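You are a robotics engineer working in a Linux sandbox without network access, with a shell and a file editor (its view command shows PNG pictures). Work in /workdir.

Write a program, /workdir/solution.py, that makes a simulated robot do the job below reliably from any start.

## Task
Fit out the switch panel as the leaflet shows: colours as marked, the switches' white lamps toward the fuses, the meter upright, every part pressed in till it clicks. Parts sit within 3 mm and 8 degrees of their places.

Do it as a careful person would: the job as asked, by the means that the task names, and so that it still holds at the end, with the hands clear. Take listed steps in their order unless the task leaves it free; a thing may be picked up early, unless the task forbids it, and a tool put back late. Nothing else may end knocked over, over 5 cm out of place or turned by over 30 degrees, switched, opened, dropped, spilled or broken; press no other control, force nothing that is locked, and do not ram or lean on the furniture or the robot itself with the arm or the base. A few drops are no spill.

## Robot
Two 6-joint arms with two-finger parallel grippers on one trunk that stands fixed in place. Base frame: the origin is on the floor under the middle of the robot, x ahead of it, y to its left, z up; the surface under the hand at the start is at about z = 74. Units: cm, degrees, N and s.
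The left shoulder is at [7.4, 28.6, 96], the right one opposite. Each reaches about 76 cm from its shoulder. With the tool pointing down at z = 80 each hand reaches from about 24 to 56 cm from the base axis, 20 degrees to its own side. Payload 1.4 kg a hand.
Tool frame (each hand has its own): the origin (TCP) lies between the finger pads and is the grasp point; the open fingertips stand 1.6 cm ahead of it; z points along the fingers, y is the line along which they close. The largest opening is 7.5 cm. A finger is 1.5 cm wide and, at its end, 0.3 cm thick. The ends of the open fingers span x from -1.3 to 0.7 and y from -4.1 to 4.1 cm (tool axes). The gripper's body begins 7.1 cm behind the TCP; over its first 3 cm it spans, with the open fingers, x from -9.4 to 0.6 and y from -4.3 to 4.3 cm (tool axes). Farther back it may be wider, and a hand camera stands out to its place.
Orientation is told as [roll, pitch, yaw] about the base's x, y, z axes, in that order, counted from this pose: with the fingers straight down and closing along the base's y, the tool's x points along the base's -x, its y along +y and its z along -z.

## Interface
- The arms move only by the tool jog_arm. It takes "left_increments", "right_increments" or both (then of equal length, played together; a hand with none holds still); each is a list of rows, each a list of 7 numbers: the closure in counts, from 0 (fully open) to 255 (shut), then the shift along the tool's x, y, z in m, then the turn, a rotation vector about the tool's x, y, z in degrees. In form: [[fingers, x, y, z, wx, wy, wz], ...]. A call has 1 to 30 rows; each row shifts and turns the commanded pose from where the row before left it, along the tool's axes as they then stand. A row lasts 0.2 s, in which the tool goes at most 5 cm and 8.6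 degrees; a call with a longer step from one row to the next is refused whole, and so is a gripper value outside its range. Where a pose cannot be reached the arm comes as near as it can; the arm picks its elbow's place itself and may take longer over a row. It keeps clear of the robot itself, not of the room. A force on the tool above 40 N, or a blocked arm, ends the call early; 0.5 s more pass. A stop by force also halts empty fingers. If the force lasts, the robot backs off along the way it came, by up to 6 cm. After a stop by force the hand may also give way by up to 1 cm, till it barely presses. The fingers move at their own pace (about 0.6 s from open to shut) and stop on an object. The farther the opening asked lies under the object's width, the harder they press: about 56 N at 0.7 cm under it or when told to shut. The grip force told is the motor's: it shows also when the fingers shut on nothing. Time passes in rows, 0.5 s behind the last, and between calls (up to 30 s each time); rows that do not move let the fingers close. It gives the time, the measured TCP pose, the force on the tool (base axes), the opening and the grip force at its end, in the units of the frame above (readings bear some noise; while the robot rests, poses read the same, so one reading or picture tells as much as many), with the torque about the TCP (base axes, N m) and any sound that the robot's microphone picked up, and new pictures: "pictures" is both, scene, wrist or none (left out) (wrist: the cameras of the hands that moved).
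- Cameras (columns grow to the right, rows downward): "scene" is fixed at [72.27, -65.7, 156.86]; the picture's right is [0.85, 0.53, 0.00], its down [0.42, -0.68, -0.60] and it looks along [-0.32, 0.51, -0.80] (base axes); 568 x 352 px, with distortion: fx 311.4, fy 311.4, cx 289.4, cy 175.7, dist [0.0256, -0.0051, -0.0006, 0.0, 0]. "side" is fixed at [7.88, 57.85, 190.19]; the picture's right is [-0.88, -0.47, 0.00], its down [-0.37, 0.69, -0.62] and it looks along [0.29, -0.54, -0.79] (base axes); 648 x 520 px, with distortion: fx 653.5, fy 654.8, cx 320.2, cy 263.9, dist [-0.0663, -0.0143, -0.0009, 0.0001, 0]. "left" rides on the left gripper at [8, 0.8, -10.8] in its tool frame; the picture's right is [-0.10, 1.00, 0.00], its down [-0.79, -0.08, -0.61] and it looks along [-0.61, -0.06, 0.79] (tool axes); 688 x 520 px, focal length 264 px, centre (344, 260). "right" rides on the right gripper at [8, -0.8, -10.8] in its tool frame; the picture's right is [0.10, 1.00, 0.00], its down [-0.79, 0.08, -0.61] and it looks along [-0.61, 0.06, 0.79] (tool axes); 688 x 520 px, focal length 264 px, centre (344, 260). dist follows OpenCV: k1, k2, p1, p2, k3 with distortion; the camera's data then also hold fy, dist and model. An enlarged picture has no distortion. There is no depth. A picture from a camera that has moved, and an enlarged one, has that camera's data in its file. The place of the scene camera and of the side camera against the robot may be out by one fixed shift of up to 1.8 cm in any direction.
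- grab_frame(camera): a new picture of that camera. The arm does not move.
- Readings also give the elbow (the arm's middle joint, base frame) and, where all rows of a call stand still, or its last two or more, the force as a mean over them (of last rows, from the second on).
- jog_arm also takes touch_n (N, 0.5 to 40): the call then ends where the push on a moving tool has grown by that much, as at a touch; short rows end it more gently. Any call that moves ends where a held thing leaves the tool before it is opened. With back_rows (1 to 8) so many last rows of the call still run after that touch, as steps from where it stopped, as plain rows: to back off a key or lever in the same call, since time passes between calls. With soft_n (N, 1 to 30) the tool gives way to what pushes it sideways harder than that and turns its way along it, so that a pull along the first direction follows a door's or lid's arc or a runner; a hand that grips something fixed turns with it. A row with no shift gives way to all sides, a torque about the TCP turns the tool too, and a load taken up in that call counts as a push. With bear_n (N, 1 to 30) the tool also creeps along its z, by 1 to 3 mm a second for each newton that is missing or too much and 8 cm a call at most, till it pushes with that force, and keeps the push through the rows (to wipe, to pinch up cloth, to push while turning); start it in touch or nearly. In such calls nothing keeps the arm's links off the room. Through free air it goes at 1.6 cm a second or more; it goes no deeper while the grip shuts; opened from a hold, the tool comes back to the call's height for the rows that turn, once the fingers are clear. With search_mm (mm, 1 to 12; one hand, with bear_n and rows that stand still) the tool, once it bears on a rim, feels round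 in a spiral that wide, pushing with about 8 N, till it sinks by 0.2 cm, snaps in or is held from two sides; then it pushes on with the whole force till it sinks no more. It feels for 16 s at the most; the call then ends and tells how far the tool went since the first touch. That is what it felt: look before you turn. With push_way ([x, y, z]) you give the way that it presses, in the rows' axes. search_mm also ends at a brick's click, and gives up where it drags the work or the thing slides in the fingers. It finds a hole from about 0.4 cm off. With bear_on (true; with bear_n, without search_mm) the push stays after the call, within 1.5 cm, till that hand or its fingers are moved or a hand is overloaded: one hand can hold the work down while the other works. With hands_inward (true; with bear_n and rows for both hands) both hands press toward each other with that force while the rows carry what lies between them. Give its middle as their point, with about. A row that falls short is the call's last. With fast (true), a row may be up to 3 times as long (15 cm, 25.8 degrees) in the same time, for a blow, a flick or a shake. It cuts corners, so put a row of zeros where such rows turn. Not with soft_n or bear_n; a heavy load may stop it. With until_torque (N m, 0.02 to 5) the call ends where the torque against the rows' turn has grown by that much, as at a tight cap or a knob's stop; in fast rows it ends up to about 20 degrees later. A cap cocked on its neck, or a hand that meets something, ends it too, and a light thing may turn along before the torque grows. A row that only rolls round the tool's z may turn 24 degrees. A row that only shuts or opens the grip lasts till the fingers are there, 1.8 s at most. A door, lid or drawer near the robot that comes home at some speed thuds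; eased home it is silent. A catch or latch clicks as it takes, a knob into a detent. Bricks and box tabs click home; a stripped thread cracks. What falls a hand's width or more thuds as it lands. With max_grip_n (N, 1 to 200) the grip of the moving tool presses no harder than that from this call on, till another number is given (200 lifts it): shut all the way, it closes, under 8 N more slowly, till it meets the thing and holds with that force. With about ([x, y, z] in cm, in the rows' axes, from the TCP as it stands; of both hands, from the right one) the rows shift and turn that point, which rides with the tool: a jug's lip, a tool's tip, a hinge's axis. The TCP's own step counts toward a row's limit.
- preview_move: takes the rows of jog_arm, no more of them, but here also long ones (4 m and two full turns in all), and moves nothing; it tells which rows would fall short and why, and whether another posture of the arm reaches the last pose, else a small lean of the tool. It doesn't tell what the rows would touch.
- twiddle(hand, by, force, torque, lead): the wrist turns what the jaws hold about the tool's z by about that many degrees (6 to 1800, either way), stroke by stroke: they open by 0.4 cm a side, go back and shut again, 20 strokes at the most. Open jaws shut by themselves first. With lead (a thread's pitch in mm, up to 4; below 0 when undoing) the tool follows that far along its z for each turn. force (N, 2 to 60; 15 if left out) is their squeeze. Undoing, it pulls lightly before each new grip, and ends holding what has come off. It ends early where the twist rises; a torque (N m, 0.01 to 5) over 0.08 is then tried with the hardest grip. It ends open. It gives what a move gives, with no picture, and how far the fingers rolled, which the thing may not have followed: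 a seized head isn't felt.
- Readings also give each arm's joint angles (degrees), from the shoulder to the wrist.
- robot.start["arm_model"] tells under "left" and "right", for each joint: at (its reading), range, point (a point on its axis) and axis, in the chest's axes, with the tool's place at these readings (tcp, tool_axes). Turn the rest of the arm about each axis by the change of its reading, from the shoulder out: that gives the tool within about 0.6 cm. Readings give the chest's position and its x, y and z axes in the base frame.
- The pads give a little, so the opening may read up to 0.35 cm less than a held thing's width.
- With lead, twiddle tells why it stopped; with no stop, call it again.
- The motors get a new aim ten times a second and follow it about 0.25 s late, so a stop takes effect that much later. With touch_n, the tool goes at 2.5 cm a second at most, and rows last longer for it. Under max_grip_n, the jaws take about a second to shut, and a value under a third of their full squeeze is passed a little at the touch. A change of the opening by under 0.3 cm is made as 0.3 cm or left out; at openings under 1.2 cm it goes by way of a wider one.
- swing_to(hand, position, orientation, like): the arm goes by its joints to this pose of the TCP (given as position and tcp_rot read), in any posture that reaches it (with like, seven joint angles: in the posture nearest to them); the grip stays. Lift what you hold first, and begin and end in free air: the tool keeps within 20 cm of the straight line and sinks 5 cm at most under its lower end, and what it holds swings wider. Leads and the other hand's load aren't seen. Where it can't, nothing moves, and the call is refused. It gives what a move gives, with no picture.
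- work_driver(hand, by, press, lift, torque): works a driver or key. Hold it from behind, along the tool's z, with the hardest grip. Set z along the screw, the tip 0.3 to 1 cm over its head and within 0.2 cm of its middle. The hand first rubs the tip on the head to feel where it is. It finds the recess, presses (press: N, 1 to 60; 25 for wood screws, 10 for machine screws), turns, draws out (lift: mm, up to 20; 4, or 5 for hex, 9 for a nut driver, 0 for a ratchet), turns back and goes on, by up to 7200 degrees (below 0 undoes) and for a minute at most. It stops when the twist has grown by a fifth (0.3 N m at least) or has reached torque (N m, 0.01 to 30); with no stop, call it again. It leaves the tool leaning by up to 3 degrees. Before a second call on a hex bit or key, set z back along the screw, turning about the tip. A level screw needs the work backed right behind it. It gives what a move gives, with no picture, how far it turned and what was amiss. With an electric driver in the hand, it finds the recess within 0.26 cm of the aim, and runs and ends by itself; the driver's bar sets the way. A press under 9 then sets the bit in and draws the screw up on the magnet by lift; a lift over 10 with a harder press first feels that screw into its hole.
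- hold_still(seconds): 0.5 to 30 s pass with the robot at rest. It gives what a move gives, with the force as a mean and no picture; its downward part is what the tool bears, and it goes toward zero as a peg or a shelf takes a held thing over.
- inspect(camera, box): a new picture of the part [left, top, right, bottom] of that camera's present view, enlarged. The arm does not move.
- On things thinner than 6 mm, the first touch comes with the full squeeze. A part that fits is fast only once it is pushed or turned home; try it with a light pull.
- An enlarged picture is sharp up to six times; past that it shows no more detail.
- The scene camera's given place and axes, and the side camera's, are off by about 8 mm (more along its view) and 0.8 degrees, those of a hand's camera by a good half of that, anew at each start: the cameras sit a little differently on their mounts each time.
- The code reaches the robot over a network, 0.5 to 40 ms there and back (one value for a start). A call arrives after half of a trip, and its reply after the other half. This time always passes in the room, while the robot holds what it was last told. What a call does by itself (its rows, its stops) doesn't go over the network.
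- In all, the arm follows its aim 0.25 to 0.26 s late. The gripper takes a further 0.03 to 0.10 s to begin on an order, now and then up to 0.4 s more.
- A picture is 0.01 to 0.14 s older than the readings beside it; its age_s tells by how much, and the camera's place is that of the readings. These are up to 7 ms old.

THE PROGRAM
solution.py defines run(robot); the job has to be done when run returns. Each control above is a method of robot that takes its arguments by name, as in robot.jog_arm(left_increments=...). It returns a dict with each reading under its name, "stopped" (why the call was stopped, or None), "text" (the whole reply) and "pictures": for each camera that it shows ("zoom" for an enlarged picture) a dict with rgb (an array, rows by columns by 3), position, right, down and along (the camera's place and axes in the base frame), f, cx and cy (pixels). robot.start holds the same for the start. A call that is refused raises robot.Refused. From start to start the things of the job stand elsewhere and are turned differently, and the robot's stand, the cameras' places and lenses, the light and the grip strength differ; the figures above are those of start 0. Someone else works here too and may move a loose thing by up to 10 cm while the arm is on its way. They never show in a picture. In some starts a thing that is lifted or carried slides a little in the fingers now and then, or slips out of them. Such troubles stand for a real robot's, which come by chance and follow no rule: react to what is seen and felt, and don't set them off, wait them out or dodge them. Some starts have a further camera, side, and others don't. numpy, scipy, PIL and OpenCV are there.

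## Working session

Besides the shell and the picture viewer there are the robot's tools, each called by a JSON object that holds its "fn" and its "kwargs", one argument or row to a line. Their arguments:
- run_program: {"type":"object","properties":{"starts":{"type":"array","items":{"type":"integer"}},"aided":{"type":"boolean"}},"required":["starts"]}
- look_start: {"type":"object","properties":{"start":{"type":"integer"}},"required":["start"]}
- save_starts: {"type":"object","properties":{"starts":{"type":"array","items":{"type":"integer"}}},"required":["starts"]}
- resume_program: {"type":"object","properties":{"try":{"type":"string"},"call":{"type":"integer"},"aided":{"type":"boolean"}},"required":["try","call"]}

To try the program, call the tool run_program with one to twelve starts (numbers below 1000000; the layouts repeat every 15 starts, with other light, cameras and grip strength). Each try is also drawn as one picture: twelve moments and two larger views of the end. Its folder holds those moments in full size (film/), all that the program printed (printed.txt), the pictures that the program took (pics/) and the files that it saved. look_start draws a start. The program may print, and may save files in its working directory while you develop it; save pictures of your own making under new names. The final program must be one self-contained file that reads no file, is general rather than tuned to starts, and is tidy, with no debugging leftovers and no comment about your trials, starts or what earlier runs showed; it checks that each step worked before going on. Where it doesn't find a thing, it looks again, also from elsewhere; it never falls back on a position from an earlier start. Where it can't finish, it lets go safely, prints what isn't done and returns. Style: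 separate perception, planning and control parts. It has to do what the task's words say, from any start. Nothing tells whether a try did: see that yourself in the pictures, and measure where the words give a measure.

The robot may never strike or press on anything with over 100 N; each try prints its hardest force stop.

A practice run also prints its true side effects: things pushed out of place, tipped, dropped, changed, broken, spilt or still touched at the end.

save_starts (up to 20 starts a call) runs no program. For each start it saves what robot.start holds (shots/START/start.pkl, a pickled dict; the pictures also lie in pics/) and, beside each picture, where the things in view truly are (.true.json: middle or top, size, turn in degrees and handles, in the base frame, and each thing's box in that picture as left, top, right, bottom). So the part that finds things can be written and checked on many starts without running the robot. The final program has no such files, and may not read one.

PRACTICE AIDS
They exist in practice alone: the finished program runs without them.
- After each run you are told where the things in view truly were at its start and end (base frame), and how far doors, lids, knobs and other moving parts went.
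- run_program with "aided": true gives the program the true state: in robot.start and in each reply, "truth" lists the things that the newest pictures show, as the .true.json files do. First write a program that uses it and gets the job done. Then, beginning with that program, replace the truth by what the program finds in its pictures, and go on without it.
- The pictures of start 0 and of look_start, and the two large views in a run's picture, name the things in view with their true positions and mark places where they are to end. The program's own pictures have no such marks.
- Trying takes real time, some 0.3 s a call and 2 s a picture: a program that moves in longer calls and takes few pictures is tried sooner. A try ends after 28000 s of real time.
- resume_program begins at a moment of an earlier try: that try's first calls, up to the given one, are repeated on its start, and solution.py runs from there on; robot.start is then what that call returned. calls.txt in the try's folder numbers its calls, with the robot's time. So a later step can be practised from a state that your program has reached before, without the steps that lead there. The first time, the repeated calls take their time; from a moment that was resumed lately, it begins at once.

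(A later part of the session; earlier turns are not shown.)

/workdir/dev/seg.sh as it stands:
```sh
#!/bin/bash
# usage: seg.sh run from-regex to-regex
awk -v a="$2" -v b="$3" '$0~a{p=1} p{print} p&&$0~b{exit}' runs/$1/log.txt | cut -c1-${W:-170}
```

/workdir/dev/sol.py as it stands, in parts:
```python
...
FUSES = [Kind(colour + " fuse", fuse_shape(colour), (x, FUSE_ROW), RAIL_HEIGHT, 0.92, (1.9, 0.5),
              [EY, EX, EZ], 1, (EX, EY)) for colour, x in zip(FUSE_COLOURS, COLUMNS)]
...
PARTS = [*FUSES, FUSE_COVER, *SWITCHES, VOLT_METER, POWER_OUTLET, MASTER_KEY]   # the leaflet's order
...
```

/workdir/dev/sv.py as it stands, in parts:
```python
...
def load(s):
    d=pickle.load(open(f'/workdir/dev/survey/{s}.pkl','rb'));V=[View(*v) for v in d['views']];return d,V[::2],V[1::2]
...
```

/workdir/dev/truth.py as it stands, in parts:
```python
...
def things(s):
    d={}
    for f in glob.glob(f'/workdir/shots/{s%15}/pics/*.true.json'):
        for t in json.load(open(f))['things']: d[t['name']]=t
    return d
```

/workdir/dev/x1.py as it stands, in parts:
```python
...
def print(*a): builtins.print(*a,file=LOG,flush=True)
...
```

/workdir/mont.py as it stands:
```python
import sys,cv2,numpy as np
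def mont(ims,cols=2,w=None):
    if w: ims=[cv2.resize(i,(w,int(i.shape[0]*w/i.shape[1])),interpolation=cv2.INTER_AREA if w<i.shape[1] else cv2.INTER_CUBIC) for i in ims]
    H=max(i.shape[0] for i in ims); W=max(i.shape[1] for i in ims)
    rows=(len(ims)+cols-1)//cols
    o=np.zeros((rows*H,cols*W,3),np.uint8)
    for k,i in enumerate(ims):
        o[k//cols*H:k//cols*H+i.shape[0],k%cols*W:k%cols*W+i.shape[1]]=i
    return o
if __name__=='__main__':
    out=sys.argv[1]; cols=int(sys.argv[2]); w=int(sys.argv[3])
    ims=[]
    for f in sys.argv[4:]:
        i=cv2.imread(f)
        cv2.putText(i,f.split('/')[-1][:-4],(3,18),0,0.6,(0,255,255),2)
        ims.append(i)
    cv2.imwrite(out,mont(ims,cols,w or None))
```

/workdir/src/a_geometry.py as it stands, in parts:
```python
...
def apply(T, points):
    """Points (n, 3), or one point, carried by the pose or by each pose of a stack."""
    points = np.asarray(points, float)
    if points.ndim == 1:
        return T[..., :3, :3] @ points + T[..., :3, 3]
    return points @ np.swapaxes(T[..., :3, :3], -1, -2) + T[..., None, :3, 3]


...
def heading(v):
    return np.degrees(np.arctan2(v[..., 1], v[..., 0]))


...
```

View /workdir/v/a.png

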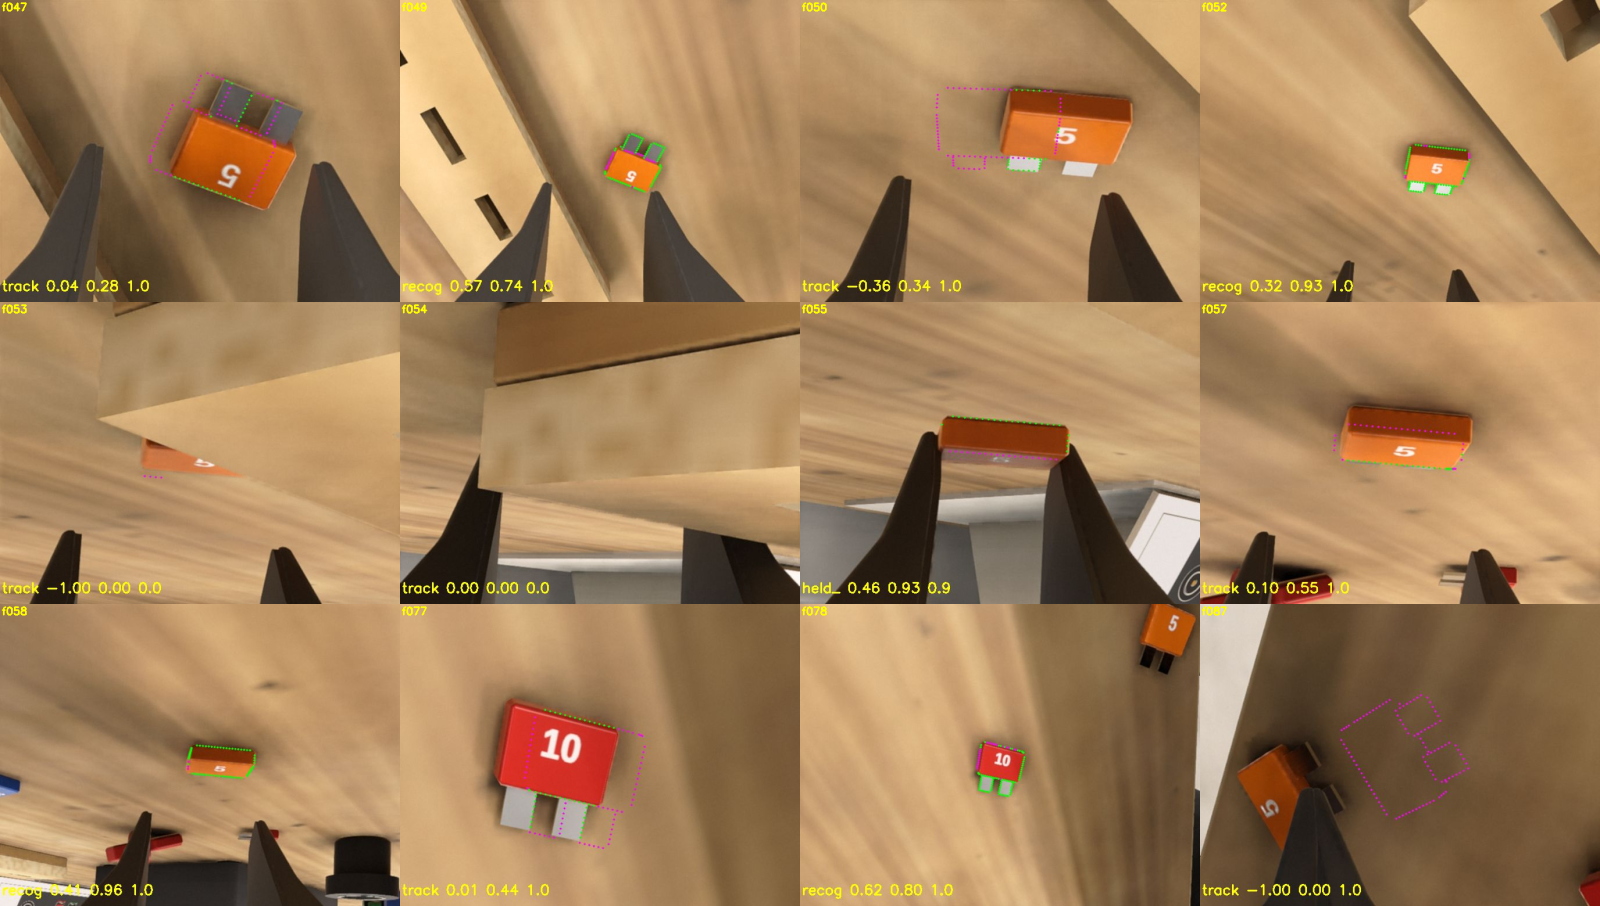

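```bash
cd /workdir && R=runs/024_start7; python3 mont.py v/a.png 4 400 $R/f029.jpg $R/f032.jpg $R/f036.jpg $R/f037.jpg $R/f038.jpg $R/f039.jpg $R/f064.jpg $R/f070.jpg $R/f157.jpg $R/f158.jpg $R/f166.jpg $R/f167.jpg; W=150 dev/seg.sh 024_start7 "survey_furniture" "c165 .*carry red" | grep -v "^   f.* panel" | head -60; cat src/g1_routes.py
```

```text
[201s c80 r149 p17] survey_furniture 
   -> [array([82.5 ,  0.25]), array([ 57.25, -31.5 ])]
[227s c90 r169 p22] seek 12 ()
   f0 recog yellow switch su0.72 sh0.71 in1.0 [ 0.99  0.01  0.1  51.37 19.68 74.87] 
   f1 recog red switch su0.69 sh0.91 in1.0 [ 0.99  0.    0.11 54.26 15.72 74.76] 
   f2 recog blue switch su0.46 sh0.99 in1.0 [ 0.99 -0.    0.11 65.76 -4.59 74.74] 
   f3 recog master key su0.68 sh0.95 in1.0 [ -0.    -0.94  -0.33  48.65 -28.3   75.57] 
   f4 recog red fuse su0.62 sh0.86 in1.0 [-0.   -1.   -0.01 58.21  0.67 74.2 ] 
   f5 recog blue fuse su0.51 sh0.88 in1.0 [  0.    -1.    -0.04  64.2  -12.69  74.27] 
   f6 recognise none ['yellow fuse'] [ 37.01 -20.51  74.6 ]
   f7 recog fuse cover su0.60 sh0.94 in0.8 [ 0.06 -0.01  1.   60.55 29.86 74.05] 
   f8 recog power outlet su0.80 sh1.00 in1.0 [ -0.    -0.     1.    32.19 -37.06  73.92] 
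   f9 recog volt meter su0.64 sh0.99 in1.0 [ -0.     0.01   1.    64.34 -31.79  73.78] 
   f10 recog green switch su0.71 sh0.78 in1.0 [ 0.99  0.01  0.11 27.63 18.32 74.76] 
   f11 recog yellow fuse su0.31 sh1.00 in1.0 [  0.    -1.    -0.02  37.93 -20.35  74.28] 
   f12 recog orange fuse su0.37 sh0.99 in1.0 [ -0.    -1.    -0.02  34.32 -15.9   74.27] 
   -> missing []
[274s c110 r265 p51] STEP advance red fuse True
   f13 track red fuse su0.53 sh0.95 in1.0 [-1.08 -0.12  0.98  0.02  0.01  0.04] 
   f14 track blue switch su0.60 sh1.00 in1.0 [ 0.16  0.35 -0.22 -0.01  0.04  0.06] 
   f15 track blue switch su0.46 sh0.84 in1.0 [-0.73 -0.3  -0.88  0.04 -0.04  0.03] 
[294s c114 r294 p63] carry blue switch turn right w3.36 lean35>48 at[65.69 -4.58] to[ 39.51 -30.01] tip[-0.43  0.    2.92]
   f16 track blue switch su0.43 sh1.00 in1.0 [-0.6  -0.19  0.35  0.08  0.08 -0.01] 
   f17 track blue switch su0.23 sh0.90 in0.5 [ 2.28 -0.85 -0.18 -0.01  0.13  0.02] 
   f18 held_ blue switch su0.42 sh0.72 in1.0 [-0.11 -0.66  0.15 -0.03  0.07 -0.34] 
   -> picked open4.07 vs plan [ 0.19 -1.57 -0.02 -0.07  0.08  0.29]
[326s c125 r313 p64] put_down 
   f19 held_ blue switch su0.63 sh0.76 in0.9 [ 0.1   2.4   0.08 -0.09 -0.01  0.12] 
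[348s c133 r329 p65] STEP advance red fuse True
   f20 track red fuse su0.53 sh0.91 in1.0 [ 0.17 -0.01  0.47  0.01  0.03 -0.02] 
   f21 track blue fuse su0.48 sh1.00 in1.0 [-0.27  0.17 -0.29  0.13  0.07  0.03] 
[361s c137 r341 p69] drag blue fuse right [ 65.21 -13.54  74.39] [-5.8  -1.55  0.  ] lean24
   f22 track blue fuse su0.42 sh0.89 in1.0 [ 0.39 -0.3  -0.01 -0.09  0.05 -0.03] 
   reach miss [-0.14  0.06 -0.21]
[393s c147 r358 p69] STEP advance red fuse True
   f23 track red fuse su0.61 sh0.72 in1.0 [-0.15  0.48  0.99 -0.11  0.03 -0.  ] 
   f24 recog red fuse su0.51 sh0.68 in1.0 [-0.01 -1.   -0.01 58.23  0.6  74.25] 
[398s c150 r370 p75] drag red fuse right [57.96 -0.66 74.49] [ -0. -10.   0.] lean20
   f25 track red fuse su0.53 sh0.98 in0.3 [-1.45 -0.96 -0.04  0.11  0.05 -0.05] 
[430s c160 r388 p75] STEP advance blue fuse True
   f26 track blue fuse su0.65 sh1.00 in1.0 [-0.98  0.25  0.3  -0.1   0.   -0.13] 
   f27 track red fuse su0.63 sh0.73 in1.0 [ 0.09  0.43  1.01  0.04  0.08 -0.27] 
   f28 recog red fuse su0.60 sh0.88 in1.0 [-0.07 -1.   -0.04 57.96 -9.39 74.39] 
[442s c165 r405 p84] carry red fuse fetch right w1.90 lean21>21 at[57.96 -9.39] to[33.17  0.93] tip[-0.31  0.1   0.98]
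# =============================================================================================
# Planning: room, routes and viewpoints
# =============================================================================================

FAR = 6.0       # gaps wider than this are all alike


def box_planes(low, high):
    return np.c_[np.r_[np.eye(3), -np.eye(3)], np.r_[-np.asarray(high, float), low]]


class Body:
    """A convex obstacle."""

    def __init__(self, T, planes, points):
        self.planes = moved_planes(T, planes)
        points = apply(T, points)
        self.low, self.high = points.min(axis=0), points.max(axis=0)

    @staticmethod
    def box(low, high, T=np.eye(4)):
        return Body(T, box_planes(low, high), corners(low, high))


def gap_to(bodies, balls, far=FAR):
    """For each set of balls in a stack, its least distance from the bodies."""
    flat = balls.reshape(-1, 4)
    gaps = np.full(len(flat), far)
    if not len(flat):
        return np.zeros(balls.shape[:-2])
    low, high = (flat[:, :3] - flat[:, 3:]).T - far, (flat[:, :3] + flat[:, 3:]).T + far
    lowest, highest = low.min(axis=1), high.max(axis=1)
    for body in bodies:
        if np.all(lowest < body.high) and np.all(highest > body.low):
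            near = np.nonzero(low[2] < body.high[2])[0]
            for axis in (0, 1):
                near = near[(low[axis, near] < body.high[axis]) & (high[axis, near] > body.low[axis])]
            distance = (body.planes[:, :3] @ flat[near, :3].T + body.planes[:, 3:]).max(axis=0)
            gaps[near] = np.minimum(gaps[near], distance - flat[near, 3])
    return gaps.reshape(balls.shape[:-1]).min(axis=-1)


def height_of(balls):
    """How far each set of balls stays above the table."""
    return (balls[..., 2] - balls[..., 3]).min(axis=-1) - TABLE


def stand_bodies(chain):
    """The robot's stand and the feet of its arms, with the room that the robot keeps to them."""
    x, y, z = chain.base[:3, 3]
    middle = y - SIDE[chain.hand] * 30
    return ([Body.box([x - 20, middle - 42, 0], [x + 11, middle + 42, z - 4.5]),
             Body.box([x - 20, middle - 6, 0], [x - 2, middle + 6, 200])]
            + [Body.box([x - 7, foot - 7, 0], [x + 8, foot + 7, z + 6]) for foot in (middle - 30, middle + 30)])


class Room:
    """What one arm has to keep clear of, with what it holds."""

    def __init__(self, chain, bodies, opening, load=None):
        self.chain, self.bodies = chain, bodies
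        self.stand = stand_bodies(chain)
        self.hand = hand_balls(opening)
        if load is not None:
            self.hand = np.r_[self.hand, np.c_[load, np.zeros(len(load))]]

    def arm_gap(self, frames):
        """The gap of the arm's links to things, and of the hand to the robot itself."""
        arm, hand = link_balls(frames), carried(frames[-1], HAND_BALLS)
        to_upper_arm = np.linalg.norm(hand[..., None, :3] - arm[..., None, :5, :3], axis=-1)
        to_upper_arm = (to_upper_arm - hand[..., 3:] - arm[..., None, :5, 3]).min(axis=(-1, -2))
        return np.min([gap_to(self.bodies, arm), height_of(arm), gap_to(self.stand, hand) + 1,
                       gap_to(self.stand, arm[..., -4:, :]) + 1, to_upper_arm + 1], axis=0)

    def gap(self, q):
        frames = self.chain.frames(q)
        hand = carried(frames[-1], self.hand)
        return np.min([self.arm_gap(frames), gap_to(self.bodies, hand), height_of(hand)], axis=0)

    def leg_is_free(self, start, end, wanted, ends):
        """Whether a straight leg keeps the wanted gap; near the route's ends a smaller one does."""
        path = np.linspace(start, end, int(np.abs(end - start).max() / 2) + 3)
        tips = self.chain.tool(path)[:, :3, 3]
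        needed = np.min([np.full(len(path), wanted)]
                        + [gap - 0.15 + 0.3 * np.linalg.norm(tips - tip, axis=1) for tip, gap in ends],
                        axis=0)
        return np.all(self.gap(path) >= needed)

    def raised(self, q, height):
        """Joints for the tool lifted by so much; drawn in as well where that is out of reach."""
        T = self.chain.tool(q)
        inward = unit((self.chain.base[:3, 3] - T[:3, 3]) * [1, 1, 0])
        for share in (0, 0.3, 0.7):
            lifted = self.chain.joints_for(shift(height * (EZ + share * inward)) @ T)
            if joint_margin(lifted) > 1:
                return lifted
        return np.clip(q - height * np.array([0, 1.0, 0.2, 0, 0, 0]), JOINT_LOW, JOINT_HIGH)

    def route(self, start, goal, wanted=3.0):
        """Waypoints from one set of joint angles to another, or None."""
        ends = [(self.chain.tool(q)[:3, 3], self.gap(q)) for q in (start, goal)]
        known = {}

        def free(waypoints):
            legs = list(zip([start] + waypoints, waypoints))
            for a, b in legs:
                key = a.tobytes() + b.tobytes()
                if key not in known:
                    known[key] = self.leg_is_free(a, b, wanted, ends)
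                if not known[key]:
                    return False
            return True

        def ways(q):
            return [[]] + [[self.raised(q, h) for h in heights] for heights in ([4], [4, 9], [4, 16])]

        def drawn_in(q):
            return np.array([q[0], -5, 85, 65, 0, q[5]])

        options = sorted(itertools.product(ways(start), ways(goal)), key=lambda o: len(o[0] + o[1]))
        for detour in ([], [drawn_in(goal)], [drawn_in(start)], [drawn_in(start), drawn_in(goal)]):
            for out, back in options:
                if free(out + detour + back[::-1] + [goal]):
                    return out + detour + back[::-1] + [goal]
        return self.route(start, goal, wanted / 2) if wanted > 1 else None


def gazes(chain, target, distances, elevations, azimuths, lifts=(18, 28)):
    """Joint angles at which the camera has the target in the clear part of its picture.

    Elevation and azimuth tell from where it is seen; lift is its angle above the picture's middle.
    """
    distance, elevation, azimuth, lift, spin = np.array(list(itertools.product(
        distances, elevations, azimuths, lifts, range(0, 360, 20))), float).T
    cameras = (shift(target) @ turn(EZ, azimuth) @ turn(EY, -90 - elevation) @ turn(EZ, spin)
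               @ shift(-distance[:, None] * EZ) @ turn(EX, -lift))
    q = chain.joints_for(cameras @ inv(chain.mount))
    return q[joint_margin(q) > 6]


def in_sight(chain, q, points, blinds, opening, framing):
    """For each set of joint angles, which of the points the hand's camera would show."""
    own = View(framing.rgb, framing.lens, chain.mount, WOOD, hand_blinds(np.eye(4), opening))
    tools = chain.tool(q)
    local = apply(inv(tools), points)
    seen = own.shows(local.reshape(-1, 3), border=20, grown=0.4).reshape(local.shape[:2])
    for row, eye in zip(seen, apply(tools, chain.mount[:3, 3])):
        for planes in blinds:
            row[row] = ray_entry(planes, eye, points[row]) > 1
    return seen
```

View /workdir/v/a.png

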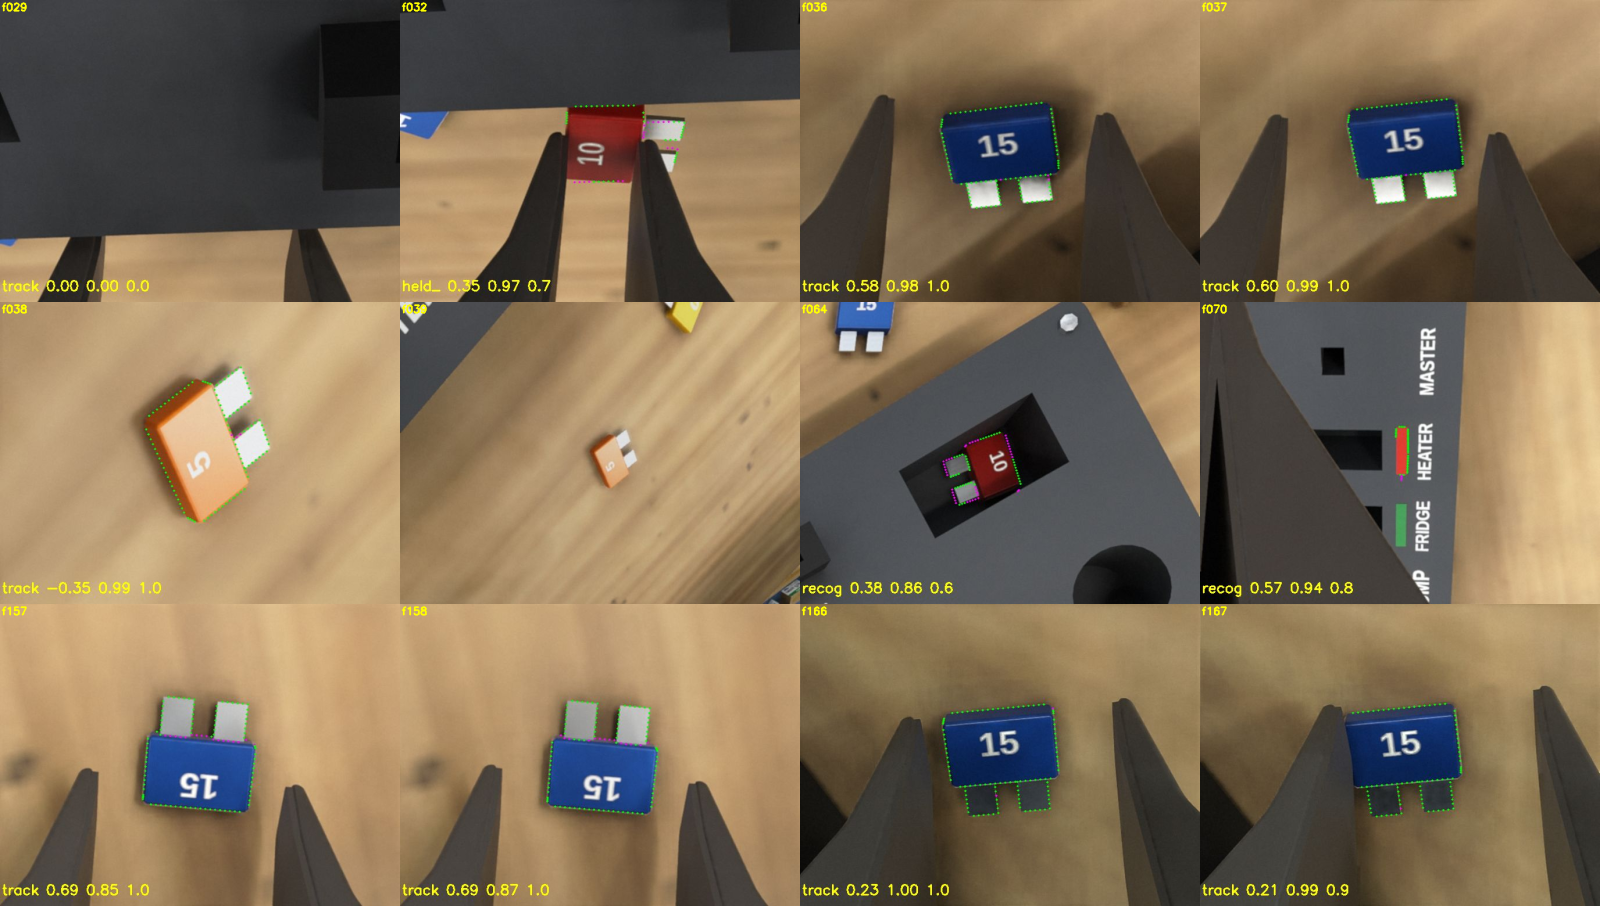

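```bash
cd /workdir
cat src/b_kinematics.py src/f1_calibration.py; grep -h "calib miss" runs/024_start*/log.txt
```

```text
# =============================================================================================
# Kinematics
# =============================================================================================

HANDS = ("left", "right")
SIDE = {"left": 1.0, "right": -1.0}
TOOL_DOWN = np.diag([-1.0, 1.0, -1.0])

# Six joints a side, both sides counted alike: azimuth, shoulder, elbow, wrist pitch, yaw, roll.
JOINT_AXES = np.array([EZ, EY, EY, EY, -EZ, EX])
JOINT_ORIGINS = np.array([[0, 0, 0], [2, 0, 0], [0, 0, 26.4], [24.5, 0, 6], [7.4, 0, 0], [0, 0, 0]])
JOINT_ZERO = np.array([0, 0, 90, 0, 0, 0.0])
JOINT_LOW = np.array([-148, -88, 25, -88, -88, -118.0])      # the elbow is kept bent
JOINT_HIGH = np.array([148, 118, 175, 88, 88, 118.0])
STRAIGHT_ELBOW = np.degrees(np.arctan2(6, 24.5))
FLANGE = pose(rot([0, 90, 0]), [16.63, 0, -4.4])
LINK_MASSES = ((1, [0, 0, 13], 1.47), (2, [12, 0, 5.4], 0.98), (3, [6, 0, 2.5], 0.47),
               (4, [3.5, 0, 0], 0.4), (5, [7.6, 0, -0.9], 0.75))
GIVE = np.array([0, 0.05, 0.05, 0.35, 0.4, 0.4])          # degrees a N m, behind the encoders


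def links(q):
    """Frames of the six links and of the tool, from the arm's foot."""
    q = np.asarray(q, float) - JOINT_ZERO
    frames, T = [], np.eye(4)
    for j in range(6):
        T = T @ pose(rot(q[..., j, None] * JOINT_AXES[j]), JOINT_ORIGINS[j])
        frames.append(T)
    return frames + [T @ FLANGE]


def solve_joints(T):
    """Joint angles, elbow up, for tool poses from the arm's foot; NaN where out of reach."""
    wrist = T @ inv(FLANGE)
    centre = wrist[..., :3, 3]
    azimuth = heading(centre)
    R = rot(-azimuth[..., None] * EZ) @ wrist[..., :3, :3]
    yaw = np.arcsin(np.clip(-R[..., 1, 0], -1, 1))
    pitch = np.arctan2(-R[..., 2, 0], R[..., 0, 0])
    roll = np.arctan2(-R[..., 1, 2], R[..., 1, 1])
    out = np.hypot(centre[..., 0], centre[..., 1]) - 2 - 7.4 * np.cos(pitch)
    up = centre[..., 2] + 7.4 * np.sin(pitch)
    upper, fore = 26.4, np.hypot(24.5, 6)
    cosine = (out ** 2 + up ** 2 - upper ** 2 - fore ** 2) / (2 * upper * fore)
    bend = np.arccos(np.where(np.abs(cosine) <= 1, cosine, np.nan))
    shoulder = np.degrees(np.arctan2(out, up)
                          - np.arctan2(fore * np.sin(bend), upper + fore * np.cos(bend)))
    elbow = np.degrees(bend) + STRAIGHT_ELBOW
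    return np.stack([azimuth, shoulder, elbow, np.degrees(pitch) - shoulder - elbow + 90,
                     np.degrees(yaw), np.degrees(roll)], axis=-1)


def jacobian(frames, point):
    """Turn and shift (rad, cm) of a point that rides on the tool, for a radian of each joint."""
    axes = np.stack([frames[j][..., :3, :3] @ JOINT_AXES[j] for j in range(6)], axis=-2)
    arms = np.stack([point - frames[j][..., :3, 3] for j in range(6)], axis=-2)
    return np.swapaxes(np.concatenate([axes, np.cross(axes, arms)], axis=-1), -1, -2)


def gravity_torque(q):
    frames = links(q)
    torque = np.zeros(np.shape(q))
    for link, centre, mass in LINK_MASSES:
        lift = jacobian(frames, apply(frames[link], centre))[..., 5, :link + 1]
        torque[..., :link + 1] -= 0.0981 * mass * lift
    return torque


def joint_margin(q):
    """Degrees left to the nearest joint limit; -1 if unreachable."""
    return np.nan_to_num(np.minimum(q - JOINT_LOW, JOINT_HIGH - q).min(axis=-1), nan=-1)


def reading_pose(reply, hand):
    rotation = Rotation.from_euler("xyz", reply[hand + "_tcp_rot"], degrees=True).as_matrix()
    return pose(rotation @ TOOL_DOWN, reply[hand + "_position"])


def camera_pose(picture):
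    axes = np.array([picture["right"], picture["down"], picture["along"]], float).T
    return pose(Rotation.from_matrix(axes).as_matrix(), picture["position"])


class Chain:
    """One arm: where its readings say it is, and where it truly is once calibrated."""

    # Spread of the unknowns: the foot's pose, the joints' zeros, the camera's pose on the hand.
    SPREAD = np.array([0.4, 1.2, 0.5] + [1.0] * 3 + [0.5, 1, 1, 3, 2, 3] + [0.4] * 3 + [0.5] * 3)

    def __init__(self, start, hand):
        self.hand = hand
        points = np.array(start["arm_model"][hand]["point"])
        chest = np.round(start["chest position"], 1)
        self.foot = shift(chest + [points[0, 0], points[0, 1], points[1, 2]])
        self.given_mount = inv(reading_pose(start, hand)) @ camera_pose(start["pictures"][hand])
        self.fingertips = []        # pairs of a point on the tool and its ray in the camera
        self.set_errors(np.zeros(18))

    def set_errors(self, errors):
        self.errors = errors
        self.base = self.foot @ nudge(errors[:6])
        self.zeros = errors[6:12]
        self.mount = self.given_mount @ nudge(errors[12:])

    def read_joints(self, reply):
        """The joint readings, refined by the tool's position, which is told more finely."""
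        q = np.array(reply[self.hand + "_joint angles"], float)[[0, 1, 3, 4, 5, 6]]
        q[4] -= 90
        if self.hand == "left":
            q *= [-1, 1, 1, 1, -1, -1]
        frames = links(q)
        J = np.radians(jacobian(frames, frames[-1][:3, 3])[3:])
        miss = np.array(reply[self.hand + "_position"]) - apply(self.foot, frames[-1][:3, 3])
        return q + J.T @ np.linalg.solve(J @ J.T + 0.1 * np.eye(3), miss)

    def nominal(self, q):
        """The tool's pose as the robot itself reckons it."""
        return self.foot @ links(q)[-1]

    def frames(self, q):
        return [self.base @ T for T in links(q + self.zeros + GIVE * gravity_torque(q))]

    def tool(self, q):
        return self.frames(q)[-1]

    def joints_for(self, T):
        q = solve_joints(inv(self.base) @ T) - self.zeros
        return q - GIVE * gravity_torque(q)
# =============================================================================================
# Perception: calibrating the arms on the panel
# =============================================================================================

JOINT_PLAY = 0.1        # degrees that a joint may lie off its reading by chance


class Sighting:
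    """The panel as a hand's camera saw it, and the joint readings that went with it."""

    def __init__(self, chain, q, fit):
        self.chain, self.q = chain, q
        frames = chain.frames(q)
        self.in_camera = inv(frames[-1] @ chain.mount) @ fit.pose
        J = jacobian(frames, apply(fit.pose, PANEL.centre))
        J[3:] = np.radians(J[3:])
        scatter = np.linalg.inv(fit.information + 1e-3 * np.eye(6)) + JOINT_PLAY ** 2 * J @ J.T
        scatter += np.diag([0.04] * 3 + [0.015] * 3) ** 2
        self.whitening = np.linalg.cholesky(np.linalg.inv(scatter)).T

    def miss(self, panel):
        """How far from the panel the arm, as now calibrated, saw it."""
        seen = self.chain.tool(self.q) @ self.chain.mount @ self.in_camera
        return np.linalg.norm(seen[:3, 3] - panel[:3, 3])


def find_fingertip(view, tool, tip):
    """The camera's ray to a fingertip that stands out against the bench, or None."""
    patch = Patch(view, apply(tool, tip), 1.0, 100)
    patch.clear[:] = 1
    dark = (patch.likeness("black") > 0.5).astype(np.uint8)
    _, labels, stats, _ = cv2.connectedComponentsWithStats(dark)
    if len(stats) != 2 or not dark[-1].any():
        return None
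    rows, columns = np.nonzero(dark)
    crest = rows < rows.min() + 8
    if rows.min() < 10 or not 10 < np.ptp(columns[crest]) < 40:
        return None
    ray = patch.rays([columns[crest].mean(), rows.min()])
    return view.camera[:3, :3].T @ ray


def panel_pose(x, y, yaw):
    return pose(rot(yaw * EZ), [x, y, TABLE + PANEL_HEIGHT])


def levelled(panel):
    return panel_pose(*panel[:2, 3], heading(panel[:3, 0]))


def calibrate(sightings, panel):
    """Sets the arms' errors so that all sightings agree, and gives the panel's pose."""
    chains = list({id(sighting.chain): sighting.chain for sighting in sightings}.values())
    groups = [[s for s in sightings if s.chain is chain] for chain in chains]

    def misses(x):
        panel, out = panel_pose(*x[:3]), []
        for chain, group, errors in zip(chains, groups, np.split(x[3:], len(chains))):
            chain.set_errors(errors)
            seen = (chain.tool(np.array([s.q for s in group])) @ chain.mount
                    @ np.array([s.in_camera for s in group]))
            miss = np.c_[rotvec(seen[:, :3, :3] @ panel[:3, :3].T),
                         apply(seen, PANEL.centre) - apply(panel, PANEL.centre)]
            miss = (np.array([s.whitening for s in group]) @ miss[..., None])[..., 0]
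            out += [(miss / (1 + np.mean(miss ** 2, axis=1, keepdims=True) / 9) ** 0.25).ravel(),
                    errors / chain.SPREAD]
            out += [np.cross(apply(inv(chain.mount), tip), ray) / 0.03 for tip, ray in chain.fingertips]
        return np.concatenate(out)

    start = np.concatenate([[*panel[:2, 3], heading(panel[:3, 0])]] + [c.errors for c in chains])
    best = least_squares(misses, start, method="lm").x
    misses(best)
    return panel_pose(*best[:3])


def most_telling(chain, known, choices):
    """Of these joint angles, the ones at which one more sighting would tell the most."""
    errors, joints = chain.errors, np.concatenate([np.reshape(known, (-1, 6)), choices])
    back = inv(chain.tool(joints) @ chain.mount)
    slopes = []
    for change in np.diag(chain.SPREAD * 0.01):
        chain.set_errors(errors + change)
        slopes.append(twist_of(back @ chain.tool(joints) @ chain.mount) * 100)
    chain.set_errors(errors)
    J = np.stack(slopes, axis=-1) / np.array([0.15] * 3 + [0.06] * 3)[:, None]
    gains = np.swapaxes(J, 1, 2) @ J
    sofar = np.eye(len(errors)) + gains[:len(known)].sum(axis=0)
    return choices[np.argmax(np.linalg.slogdet(sofar + gains[len(known):])[1])]
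   calib miss [0.18 0.07 0.05 0.06 0.11 0.04 0.06 0.11 0.07 0.14 0.06 0.06 0.07 0.12 0.04 0.08 0.03 0.05 0.08 0.09] [47.61 -9.77]
   calib miss [0.05 0.08 0.05 0.04 0.08 0.11 0.03 0.04 0.1  0.07 0.25 0.07 0.11 0.07 0.13 0.14 0.14 0.15 0.08 0.1 ] [48.09 -0.79]
   calib miss [0.09 0.06 0.06 0.05 0.13 0.07 0.08 0.05 0.06 0.08 0.1  0.05 0.06 0.09 0.06 0.06 0.05 0.09 0.07 0.15] [ 48.16 -15.54]
   calib miss [0.27 0.05 0.02 0.06 0.07 0.11 0.08 0.09 0.09 0.07 0.07 0.09 0.08 0.13 0.07 0.1  0.03 0.08 0.03 0.09] [54.47  4.99]
   calib miss [0.08 0.11 0.08 0.08 0.04 0.18 0.08 0.05 0.08 0.09 0.07 0.14 0.03 0.02 0.22 0.09 0.08 0.04 0.13 0.04] [47.45  9.74]
   calib miss [0.11 0.08 0.15 0.04 0.08 0.01 0.16 0.06 0.06 0.07 0.12 0.02 0.02 0.12 0.06 0.13 0.15 0.03 0.05 0.08] [48.37 -5.26]
```

```bash
cd /workdir && cat dev/truth.py dev/t3.py dev/dv.py; cat build.py; head -c 1500 runs/024_start12/calls.txt; echo; sed -n 215,226p runs/024_start12/calls.txt | cut -c1-300; sed -n 1,30p src/a_geometry.py
```

```text
import json,glob,pickle
NAMES={**{f'{c} panel fuse':k for c,k in zip(FUSE_COLOURS,FUSES)},**{f'{c} panel switch':k for c,k in zip(SWITCH_COLOURS,SWITCHES)},'fuse cover':FUSE_COVER,'volt meter':VOLT_METER,'round power outlet':POWER_OUTLET,'master key':MASTER_KEY}
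def things(s):
    d={}
    for f in glob.glob(f'/workdir/shots/{s%15}/pics/*.true.json'):
        for t in json.load(open(f))['things']: d[t['name']]=t
    return d
from dv import *
exec(open('truth.py').read())
def true_scene(s,rng):
    d=things(s);p=d['switch panel'];sc=Scene();sc.panel=panel_pose(*p['centre'][:2],p['yaw']);sc.surveyed=True
    for n,k in NAMES.items():
        if n not in d: print('missing',n);continue
        t=d[n];r=k.rests[1+rng.integers(2)] if 'switch' in n else k.rests[0]
        if 'switch' in n: T=turn(EZ,t['yaw']+90-heading(r[:3,1]))@r
        else: T=turn(EZ,t['yaw']-heading(r[:3,0]))@r
        sc.loose[k]=shift([*t['centre'][:2],TABLE])@T
    if 'fuse block' in d: t=d['fuse block'];sc.others[WOODEN_BLOCK]=pose(rot(t['yaw']*EZ),[*t['centre'][:2],TABLE])
    t=d.get('panel leaflet',dict(centre=[81,p['centre'][1]],yaw=-92));sc.others[LEAFLET]=pose(rot((t['yaw']+90)*EZ)@rot(90*EX),[*t['centre'][:2],TABLE])
    return sc
if __name__=='__main__':
  for s in map(int,sys.argv[1:]):
    st=pickle.load(open(f'/workdir/shots/{s}/start.pkl','rb'));ch=[Chain(st,h) for h in HANDS];sc=true_scene(s,np.random.default_rng(s));B=[];t=time.time()
    for k in PARTS:
        sc.loose.pop(k,None);sc.fitted[k]=shift(.6*EZ)@k.seat;pr=pressing_touch(ch,sc,k)
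        B.append('NONE' if pr is None else f'{pr.hand[0]}{tilt_of(pr.stance):.0f}:{pr.strength:.0f}'+(f'x{abs(pr.stance[:3,0]@sc.panel[:3,0]):.1f}' if k.flat or k is MASTER_KEY else ''))
        sc.fitted[k]=k.seat
    print(s,sc.panel[:2,3],round(time.time()-t),*B,flush=True)
import sys; sys.path.insert(0,'/workdir/dev'); sys.path.insert(0,'/workdir')
from sol import *
import pickle,json,time
from mont import mont
np.set_printoptions(precision=2,suppress=True,linewidth=170)
def lens(p): return np.array([[p['f'],0,p['cx']-.5],[0,p['f'],p['cy']-.5],[0,0,1]])
def draw(view,items,txt='',crop=True,reach=0.06):
    im=cv2.resize(view.rgb[:,:,::-1],None,fx=2,fy=2,interpolation=cv2.INTER_LINEAR);allp=[]
    for shape,T in items:
        pts,n,px,sc,f=find_edges(shape,T,view,reach)
        if not len(pts): continue
        u=view.project(apply(T,pts));allp.append(u)
        for a,b,g in zip(u,px,f):
            ok=g and np.linalg.norm(a-b)<1.5
            cv2.circle(im,tuple(np.round((a*2+.5)*8).astype(int)),14,(0,255,0) if ok else (255,0,255),-1,cv2.LINE_AA,3)
    if crop and allp:
        u=np.concatenate(allp)*2;c=(u.min(0)+u.max(0))/2;r=int(np.ptp(u,axis=0).max()*.6+20)
        M=np.array([[1,0,r-c[0]],[0,1,r-c[1]]]);im=cv2.warpAffine(im,M,(2*r,2*r));im=cv2.resize(im,(500,500),interpolation=cv2.INTER_AREA)
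    cv2.putText(im,txt,(3,20),0,.65,(0,255,255),2)
    return im
def save(ims,cols=4,w=400,name='a'): cv2.imwrite(f'/workdir/v/{name}.png',mont(ims,cols,w))
import glob,sys
parts=[open(f).read().strip('\n') for f in sorted(glob.glob('/workdir/src/*.py'))]
text='\n\n\n'.join(parts)+'\n'
open('/workdir/dev/sol.py','w').write(text)
if len(sys.argv)>1:
    extra=''.join('\n\n'+open(f).read() for f in sys.argv[1:] if f!='final')
    open('/workdir/solution.py','w').write(text+extra)
print(len(text.split('\n')),'lines')
1 0.8 s swing_to
2 3.3 s jog_arm
3 4.0 s swing_to
4 6.7 s jog_arm
5 11.9 s jog_arm
6 11.9 s grab_frame
7 11.9 s inspect
8 12.0 s inspect
9 14.6 s jog_arm
10 19.5 s jog_arm
11 19.6 s grab_frame
12 19.6 s inspect
13 19.6 s inspect
14 24.3 s jog_arm
15 24.3 s grab_frame
16 29.9 s jog_arm
17 36.3 s jog_arm
18 36.3 s grab_frame
19 38.2 s inspect
20 38.3 s inspect
21 45.2 s jog_arm
22 45.9 s jog_arm
23 45.9 s inspect
24 46.0 s inspect
25 51.5 s jog_arm
26 51.5 s inspect
27 51.6 s inspect
28 58.3 s jog_arm
29 62.9 s jog_arm
30 62.9 s inspect
31 62.9 s inspect
32 68.9 s jog_arm
33 68.9 s inspect
34 69.0 s inspect
35 74.5 s jog_arm
36 74.5 s inspect
37 74.5 s inspect
38 81.3 s jog_arm
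39 82.6 s jog_arm
40 82.6 s inspect
41 82.7 s inspect
42 88.5 s jog_arm
43 88.5 s inspect
44 88.5 s inspect
45 94.9 s jog_arm
46 94.9 s inspect
47 95.0 s inspect
48 101.7 s jog_arm
49 106.8 s jog_arm
50 106.8 s inspect
51 106.9 s inspect
52 111.1 s jog_arm
53 117.6 s jog_arm
54 117.6 s grab_frame
55 119.5 s inspect
56 119.6 s inspect
57 127.8 s jog_arm
58 128.5 s jog_arm
59 128.5 s inspect
60 128.6 s inspect
61 135.9 s jog_arm
62 140.7 s jog_arm
63 140.7 s inspect
64 140.8 s inspect
65 147.0 s jog_arm
66 147.0 s inspect
67 154.4 s jog_arm
68 155.9 s jog_arm
69 155.9 s inspect
70 163.3 s jog_arm
71 163.3 s inspect
72 170.6 s jog_arm
73 173.3 s jog_arm
74 173.3 s inspect
75 180.5 s jog_arm
76 181.8 s jog_arm
77 181.8 s inspect
78 189.3 s jog_arm
79 190.4 s jog_arm
80 190.4 s inspect
81 197.3 s jog_arm
82 1
215 573.8 s jog_arm
216 573.8 s inspect
217 576.8 s jog_arm
218 583.3 s jog_arm
219 586.2 s jog_arm
220 587.0 s swing_to
221 587.0 s inspect
222 590.6 s jog_arm
223 590.6 s inspect
224 590.8 s inspect
225 594.3 s jog_arm
226 600.8 s jog_arm
"""Fits out the switch panel: fuses, fuse cover, switches, volt meter, power outlet, master key.

Units are cm, degrees and N. Poses are 4x4 matrices; most helpers also take stacks of them.
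The file has these parts: geometry, the arms' kinematics, models of the things, perception,
planning, control, and the job itself.
"""
import copy
import itertools

import cv2
import numpy as np
from scipy.linalg import block_diag
from scipy.ndimage import gaussian_filter1d
from scipy.optimize import least_squares
from scipy.spatial import ConvexHull
from scipy.spatial.transform import Rotation

# =============================================================================================
# Geometry
# =============================================================================================

EX, EY, EZ = np.eye(3)


def unit(v):
    v = np.asarray(v, float)
    return v / np.maximum(np.linalg.norm(v, axis=-1, keepdims=True), 1e-12)


def rot(vector):
```

```bash
cd /workdir && python3 build.py && cd dev && python3 - <<'E'
from dv import *
exec(open('truth.py').read())
d=things(12)
for n,t in d.items(): print(n,t['centre'],t['yaw'])
S=pickle.load(open('../runs/024_start12/states.pkl','rb'))
ks=sorted(S)
for k in ks:
    if 100<k<240:
        s=S[k]
        if 'orange fuse' in s['loose']: T=s['loose']['orange fuse'];print(k,apply(T,FUSES[0].shape.centre),heading(T[:3,0]),s['arms']['right']['aim'])
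s=S[ks[3]]
print(s['arms']['right']['errors'],'\n',s['arms']['left']['errors'])
for n,T in s['loose'].items():
    k=[k for k in PARTS if k.name==n][0];print(n,apply(T,k.shape.centre))
E
cd ..; W=170 dev/seg.sh 024_start12 "seek 12" "c216 .*carry" | head -70
```

```text
2500 lines
yellow panel switch [45.0, 35.9, 75.2] -96.0
orange panel fuse [75.1, -23.1, 74.2] -43.0
blue panel switch [34.2, 9.4, 75.2] -107.0
red panel fuse [46.3, -21.5, 74.2] -130.0
green panel switch [38.0, 18.5, 75.2] 63.0
blue panel fuse [42.3, -33.2, 74.2] -174.0
red panel switch [60.8, 8.7, 75.2] 68.0
yellow panel fuse [50.8, -35.9, 74.2] 122.0
volt meter [64.3, -0.2, 75.4] 28.0
round power outlet [32.1, -17.8, 75.5] 0.0
master key [59.0, -7.1, 74.9] -152.0
fuse cover [57.2, 24.5, 75.2] -18.0
switch panel [48.5, 0.0, 76.4] -90.0
fuse block [57.5, -26.2, 74.8] -90.0
114 [ 74.5  -24.43  74.26] 136.08208319641315 [  53.45   52.64   48.15   67.08   32.   -106.33]
121 [ 74.5  -24.43  74.26] 136.08208319641315 [ 18.79  38.32  95.75  41.3   -0.71 -71.85]
142 [ 74.5  -24.43  74.26] 136.08208319641315 [ 15.24  25.55 122.82  31.41  -0.89  12.45]
157 [ 74.5  -24.43  74.26] 136.08208319641315 [17.55 70.89 36.26 58.74 -6.6  92.96]
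181 [ 74.5  -24.43  74.26] 136.08208319641315 [  8.47  21.41 128.1    1.44  -8.82 -13.34]
192 [ 62.59 -31.41  74.01] 137.14792680225565 [  3.15  45.76 103.97 -16.83  -2.5  -85.31]
197 [ 62.48 -31.39  73.96] 132.82808406204487 [  6.83  40.56  86.59  18.43  -4.43 -61.02]
199 [ 62.47 -31.31  73.97] 132.86029223044076 [  6.89  39.18  83.9   23.1   -4.32 -61.02]
201 [ 62.47 -31.39  73.99] 132.80087021173395 [  6.76  37.88  80.71  27.65  -4.41 -61.13]
203 [ 62.43 -31.46  74.03] 132.58852158219068 [  6.64  37.29  76.41  32.77  -4.5  -61.12]
206 [ 62.47 -31.33  74.01] 132.88722031119966 [ -0.28  46.65  70.62  39.96 -20.52 -76.61]
208 [ 62.44 -31.28  74.01] 132.7391143991284 [ -0.23  45.69  66.83  44.78 -20.6  -76.62]
210 [ 62.45 -31.23  74.04] 132.5839207439502 [ -0.17  45.37  62.38  49.91 -20.72 -76.82]
212 [ 62.43 -31.27  74.06] 132.41291051503288 [ -0.19  45.35  57.15  55.19 -20.61 -76.82]
215 [ 62.6  -31.3   74.12] 132.73164177459358 [  6.26  59.35  47.41  58.24  -6.8  -74.03]
222 [ 62.55 -31.41  74.15] 132.71713928067047 [ -6.8   73.61  29.78  69.66  -6.2  116.49]
230 [ 63.64 -31.64  74.26] 133.29929420558182 [ -4.24  64.9   47.26  43.21 -20.5  -40.91]
[-0.34 -1.25 -0.29  0.94 -0.11 -0.39 -0.29  0.45  0.11  4.    0.15 -3.88 -0.35 -0.19  0.39 -0.57 -0.1  -0.23] 
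 [ 0.2  -1.2   0.01 -0.94  0.11 -0.03  0.01  0.52 -0.32 -2.02  2.44 -2.01 -0.06  0.43  0.12 -0.17  0.57  0.16]
red switch [60.67  7.66 75.02]
orange fuse [ 74.5  -24.43  74.26]
volt meter [63.94 -1.44 75.37]
green switch [37.75 17.78 75.11]
blue switch [33.76  8.85 75.02]
blue fuse [ 41.41 -33.97  74.2 ]
yellow fuse [43.95 34.57 74.26]
power outlet [ 31.39 -18.38  75.49]
yellow switch [45.19 35.01 75.13]
master key [58.53 -8.28 74.9 ]
fuse cover [57.17 23.4  75.24]
red fuse [ 31.12 -23.37  74.15]
[227s c92 r176 p24] seek 12 ()
   f0 recog red switch su0.63 sh0.97 in1.0 [ 0.99 -0.01  0.12 61.35  9.26 74.81] 
   f1 recog orange fuse su0.64 sh1.00 in1.0 [ -0.01  -1.    -0.01  75.16 -23.74  74.27] 
   f2 recog red fuse su0.64 sh0.95 in1.0 [  0.    -1.    -0.02  46.43 -23.04  74.2 ] 
   f3 recognise none ['yellow fuse', 'yellow switch'] [ 50.27 -36.75  74.6 ]
   f4 recog volt meter su0.66 sh0.97 in0.9 [ 0.    0.01  1.   63.94 -1.42 73.97] 
   f5 recognise none ['fuse cover'] [ 24.54 -39.96  74.6 ]
   f6 recog green switch su0.64 sh1.00 in1.0 [ 0.99 -0.    0.12 38.54 19.32 74.89] 
   f7 recog blue switch su0.48 sh0.97 in1.0 [-0.99 -0.02  0.11 33.22  7.19 74.82] 
   f8 recog blue fuse su0.55 sh0.96 in0.9 [ -0.    -1.    -0.01  41.49 -34.92  74.21] 
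   f9 recog yellow fuse su0.79 sh0.95 in0.5 [ 0.03 -1.   -0.   44.02 35.52 74.26] 
   f10 recog power outlet su0.69 sh0.99 in1.0 [ -0.    -0.     1.    31.39 -18.39  73.99] 
   f11 recognise none ['fuse cover'] [50.3  26.17 74.6 ]
   f12 recog yellow switch su0.27 sh0.90 in0.9 [-0.99 -0.01  0.15 44.96 33.29 74.87] 
   f13 recog master key su0.79 sh0.87 in1.0 [-0.01 -0.94 -0.35 59.33 -9.86 75.56] 
   f14 recog fuse cover su0.34 sh0.79 in1.0 [-0.   -0.01  1.   57.18 23.41 74.05] 
   -> missing []
[275s c114 r290 p64] STEP advance red fuse True
   f15 track red fuse su0.71 sh0.99 in1.0 [-0.75  0.13 -1.01 -0.06  0.03  0.13] 
[295s c116 r300 p66] drag red fuse right [ 45.32 -22.15  74.37] [-18.35  -4.92   0.  ] lean0
   f16 track red fuse su-1.00 sh0.00 in0.8 [0. 0. 0. 0. 0. 0.] UNSURE
Setback: the red fuse is not where it was
[310s c121 r308 p67] STEP advance red fuse True
   f17 track red fuse su-1.00 sh0.00 in1.0 [0. 0. 0. 0. 0. 0.] UNSURE
   f18 recognise none ['red fuse'] [ 45.58 -22.37  74.13]
   f19 track red fuse su-1.00 sh0.00 in1.0 [0. 0. 0. 0. 0. 0.] UNSURE
   f20 recognise none ['red fuse'] [ 45.58 -22.37  74.13]
[315s c126 r317 p70] seek 1 (array([ 45.58, -22.37,  74.13]),)
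   f21 recog red fuse su0.65 sh0.94 in1.0 [  0.01  -1.    -0.02  51.96 -18.62  74.2 ] 
   -> missing []
[327s c130 r328 p73] drag red fuse right [ 50.95 -17.82  74.43] [-18.35  -4.92   0.  ] lean0
   f22 track red fuse su0.59 sh0.99 in0.8 [-0.74 -0.01 -0.63  0.07  0.03 -0.14] 
   reach miss [0.57 0.19 0.51]
[366s c142 r375 p93] STEP advance master key True
   f23 track master key su0.71 sh0.97 in1.0 [ 0.28  0.48 -2.04  0.06  0.04  0.28] 
[391s c144 r388 p96] carry master key fetch right w2.95 lean12>12 at[59.27 -9.61] to[ 42.73 -25.7 ] tip[-0.01  0.08  2.22]
   f24 track master key su0.79 sh0.96 in1.0 [ 1.84 -0.53  1.57  0.25  0.22 -0.08] 
   reach miss [ 0.2  -0.01  0.16]
   f25 track master key su0.77 sh0.89 in1.0 [ 0.48 -0.12  0.08  0.17  0.02  0.04] 
   reach miss [-0.03 -0.12  0.59]
   f26 track master key su0.78 sh0.96 in1.0 [ 0.09 -0.02  0.49  0.05  0.05  0.01] 
Setback: the fingers do not get round the master key
[422s c157 r409 p97] STEP advance master key True
   f27 track master key su0.81 sh0.96 in1.0 [ 1.39 -0.68  1.33  0.53  0.22 -0.02] 
[422s c158 r412 p99] carry master key fetch right w3.79 lean25>25 at[59.8  -9.46] to[ 42.75 -25.7 ] tip[0.07 0.3  1.99]
   f28 track master key su0.73 sh1.00 in0.7 [-0.12  0.09 -1.4  -0.27 -0.03  0.03] 
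   reach miss [-0.12 -0.15 -0.2 ]
   f29 track master key su-0.17 sh0.00 in0.1 [-0.03 -0.79 -0.17 -0.01 -0.01 -0.06] UNSURE
   f30 track master key su0.20 sh1.00 in0.2 [-0.26 -0.26 -0.08 -0.04 -0.01 -0.07] 
   f31 held_ master key su0.40 sh0.98 in1.0 [-18.47  -0.14   1.11  -0.1   -0.74   0.07] 
   -> picked open3.63 vs plan [-0.21  1.35 -0.33  0.21 -0.04 -0.11]
[458s c174 r436 p100] put_down 
   f32 held_ master key su0.55 sh1.00 in1.0 [-0.15 -0.03  0.15  0.01  0.    0.  ] 
[475s c181 r449 p101] STEP advance orange fuse
   f33 track orange fuse su0.68 sh0.96 in1.0 [ 0.41  0.29  0.58 -0.05  0.08 -0.2 ] 
[481s c183 r453 p101] drag orange fuse right [ 74.44 -24.55  74.44] [-12.12  -7.     0.  ] lean43
   f34 track orange fuse su0.61 sh1.00 in1.0 [-0.4  -1.35 -1.83  0.07  0.17 -0.05] 
[512s c192 r472 p102] STEP advance orange fuse
   f35 track orange fuse su-0.13 sh0.98 in1.0 [-0.74  4.15  0.37 -0.02  0.01 -0.04] UNSURE
   f36 recognise none ['orange fuse'] [ 62.59 -31.41  74.01]
   f37 track orange fuse su0.49 sh1.00 in1.0 [-0.84  4.3   0.95  0.02  0.03  0.06] 
Setback: there is no way to take the orange fuse
[523s c197 r482 p105] STEP advance orange fuse
   f38 track orange fuse su0.31 sh1.00 in1.0 [-0.26 -0.04  0.22  0.07 -0.02 -0.04] 
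Setback: there is no way to take the orange fuse
[528s c199 r487 p107] STEP advance orange fuse
   f39 track orange fuse su0.21 sh0.99 in1.0 [ 0.12  0.05  0.32 -0.06 -0.02  0.05] 
Setback: there is no way to take the orange fuse
[534s c201 r493 p109] STEP advance orange fuse
   f40 track orange fuse su0.24 sh0.96 in1.0 [ 0.27  0.2   0.29 -0.03 -0.03  0.08] 
```

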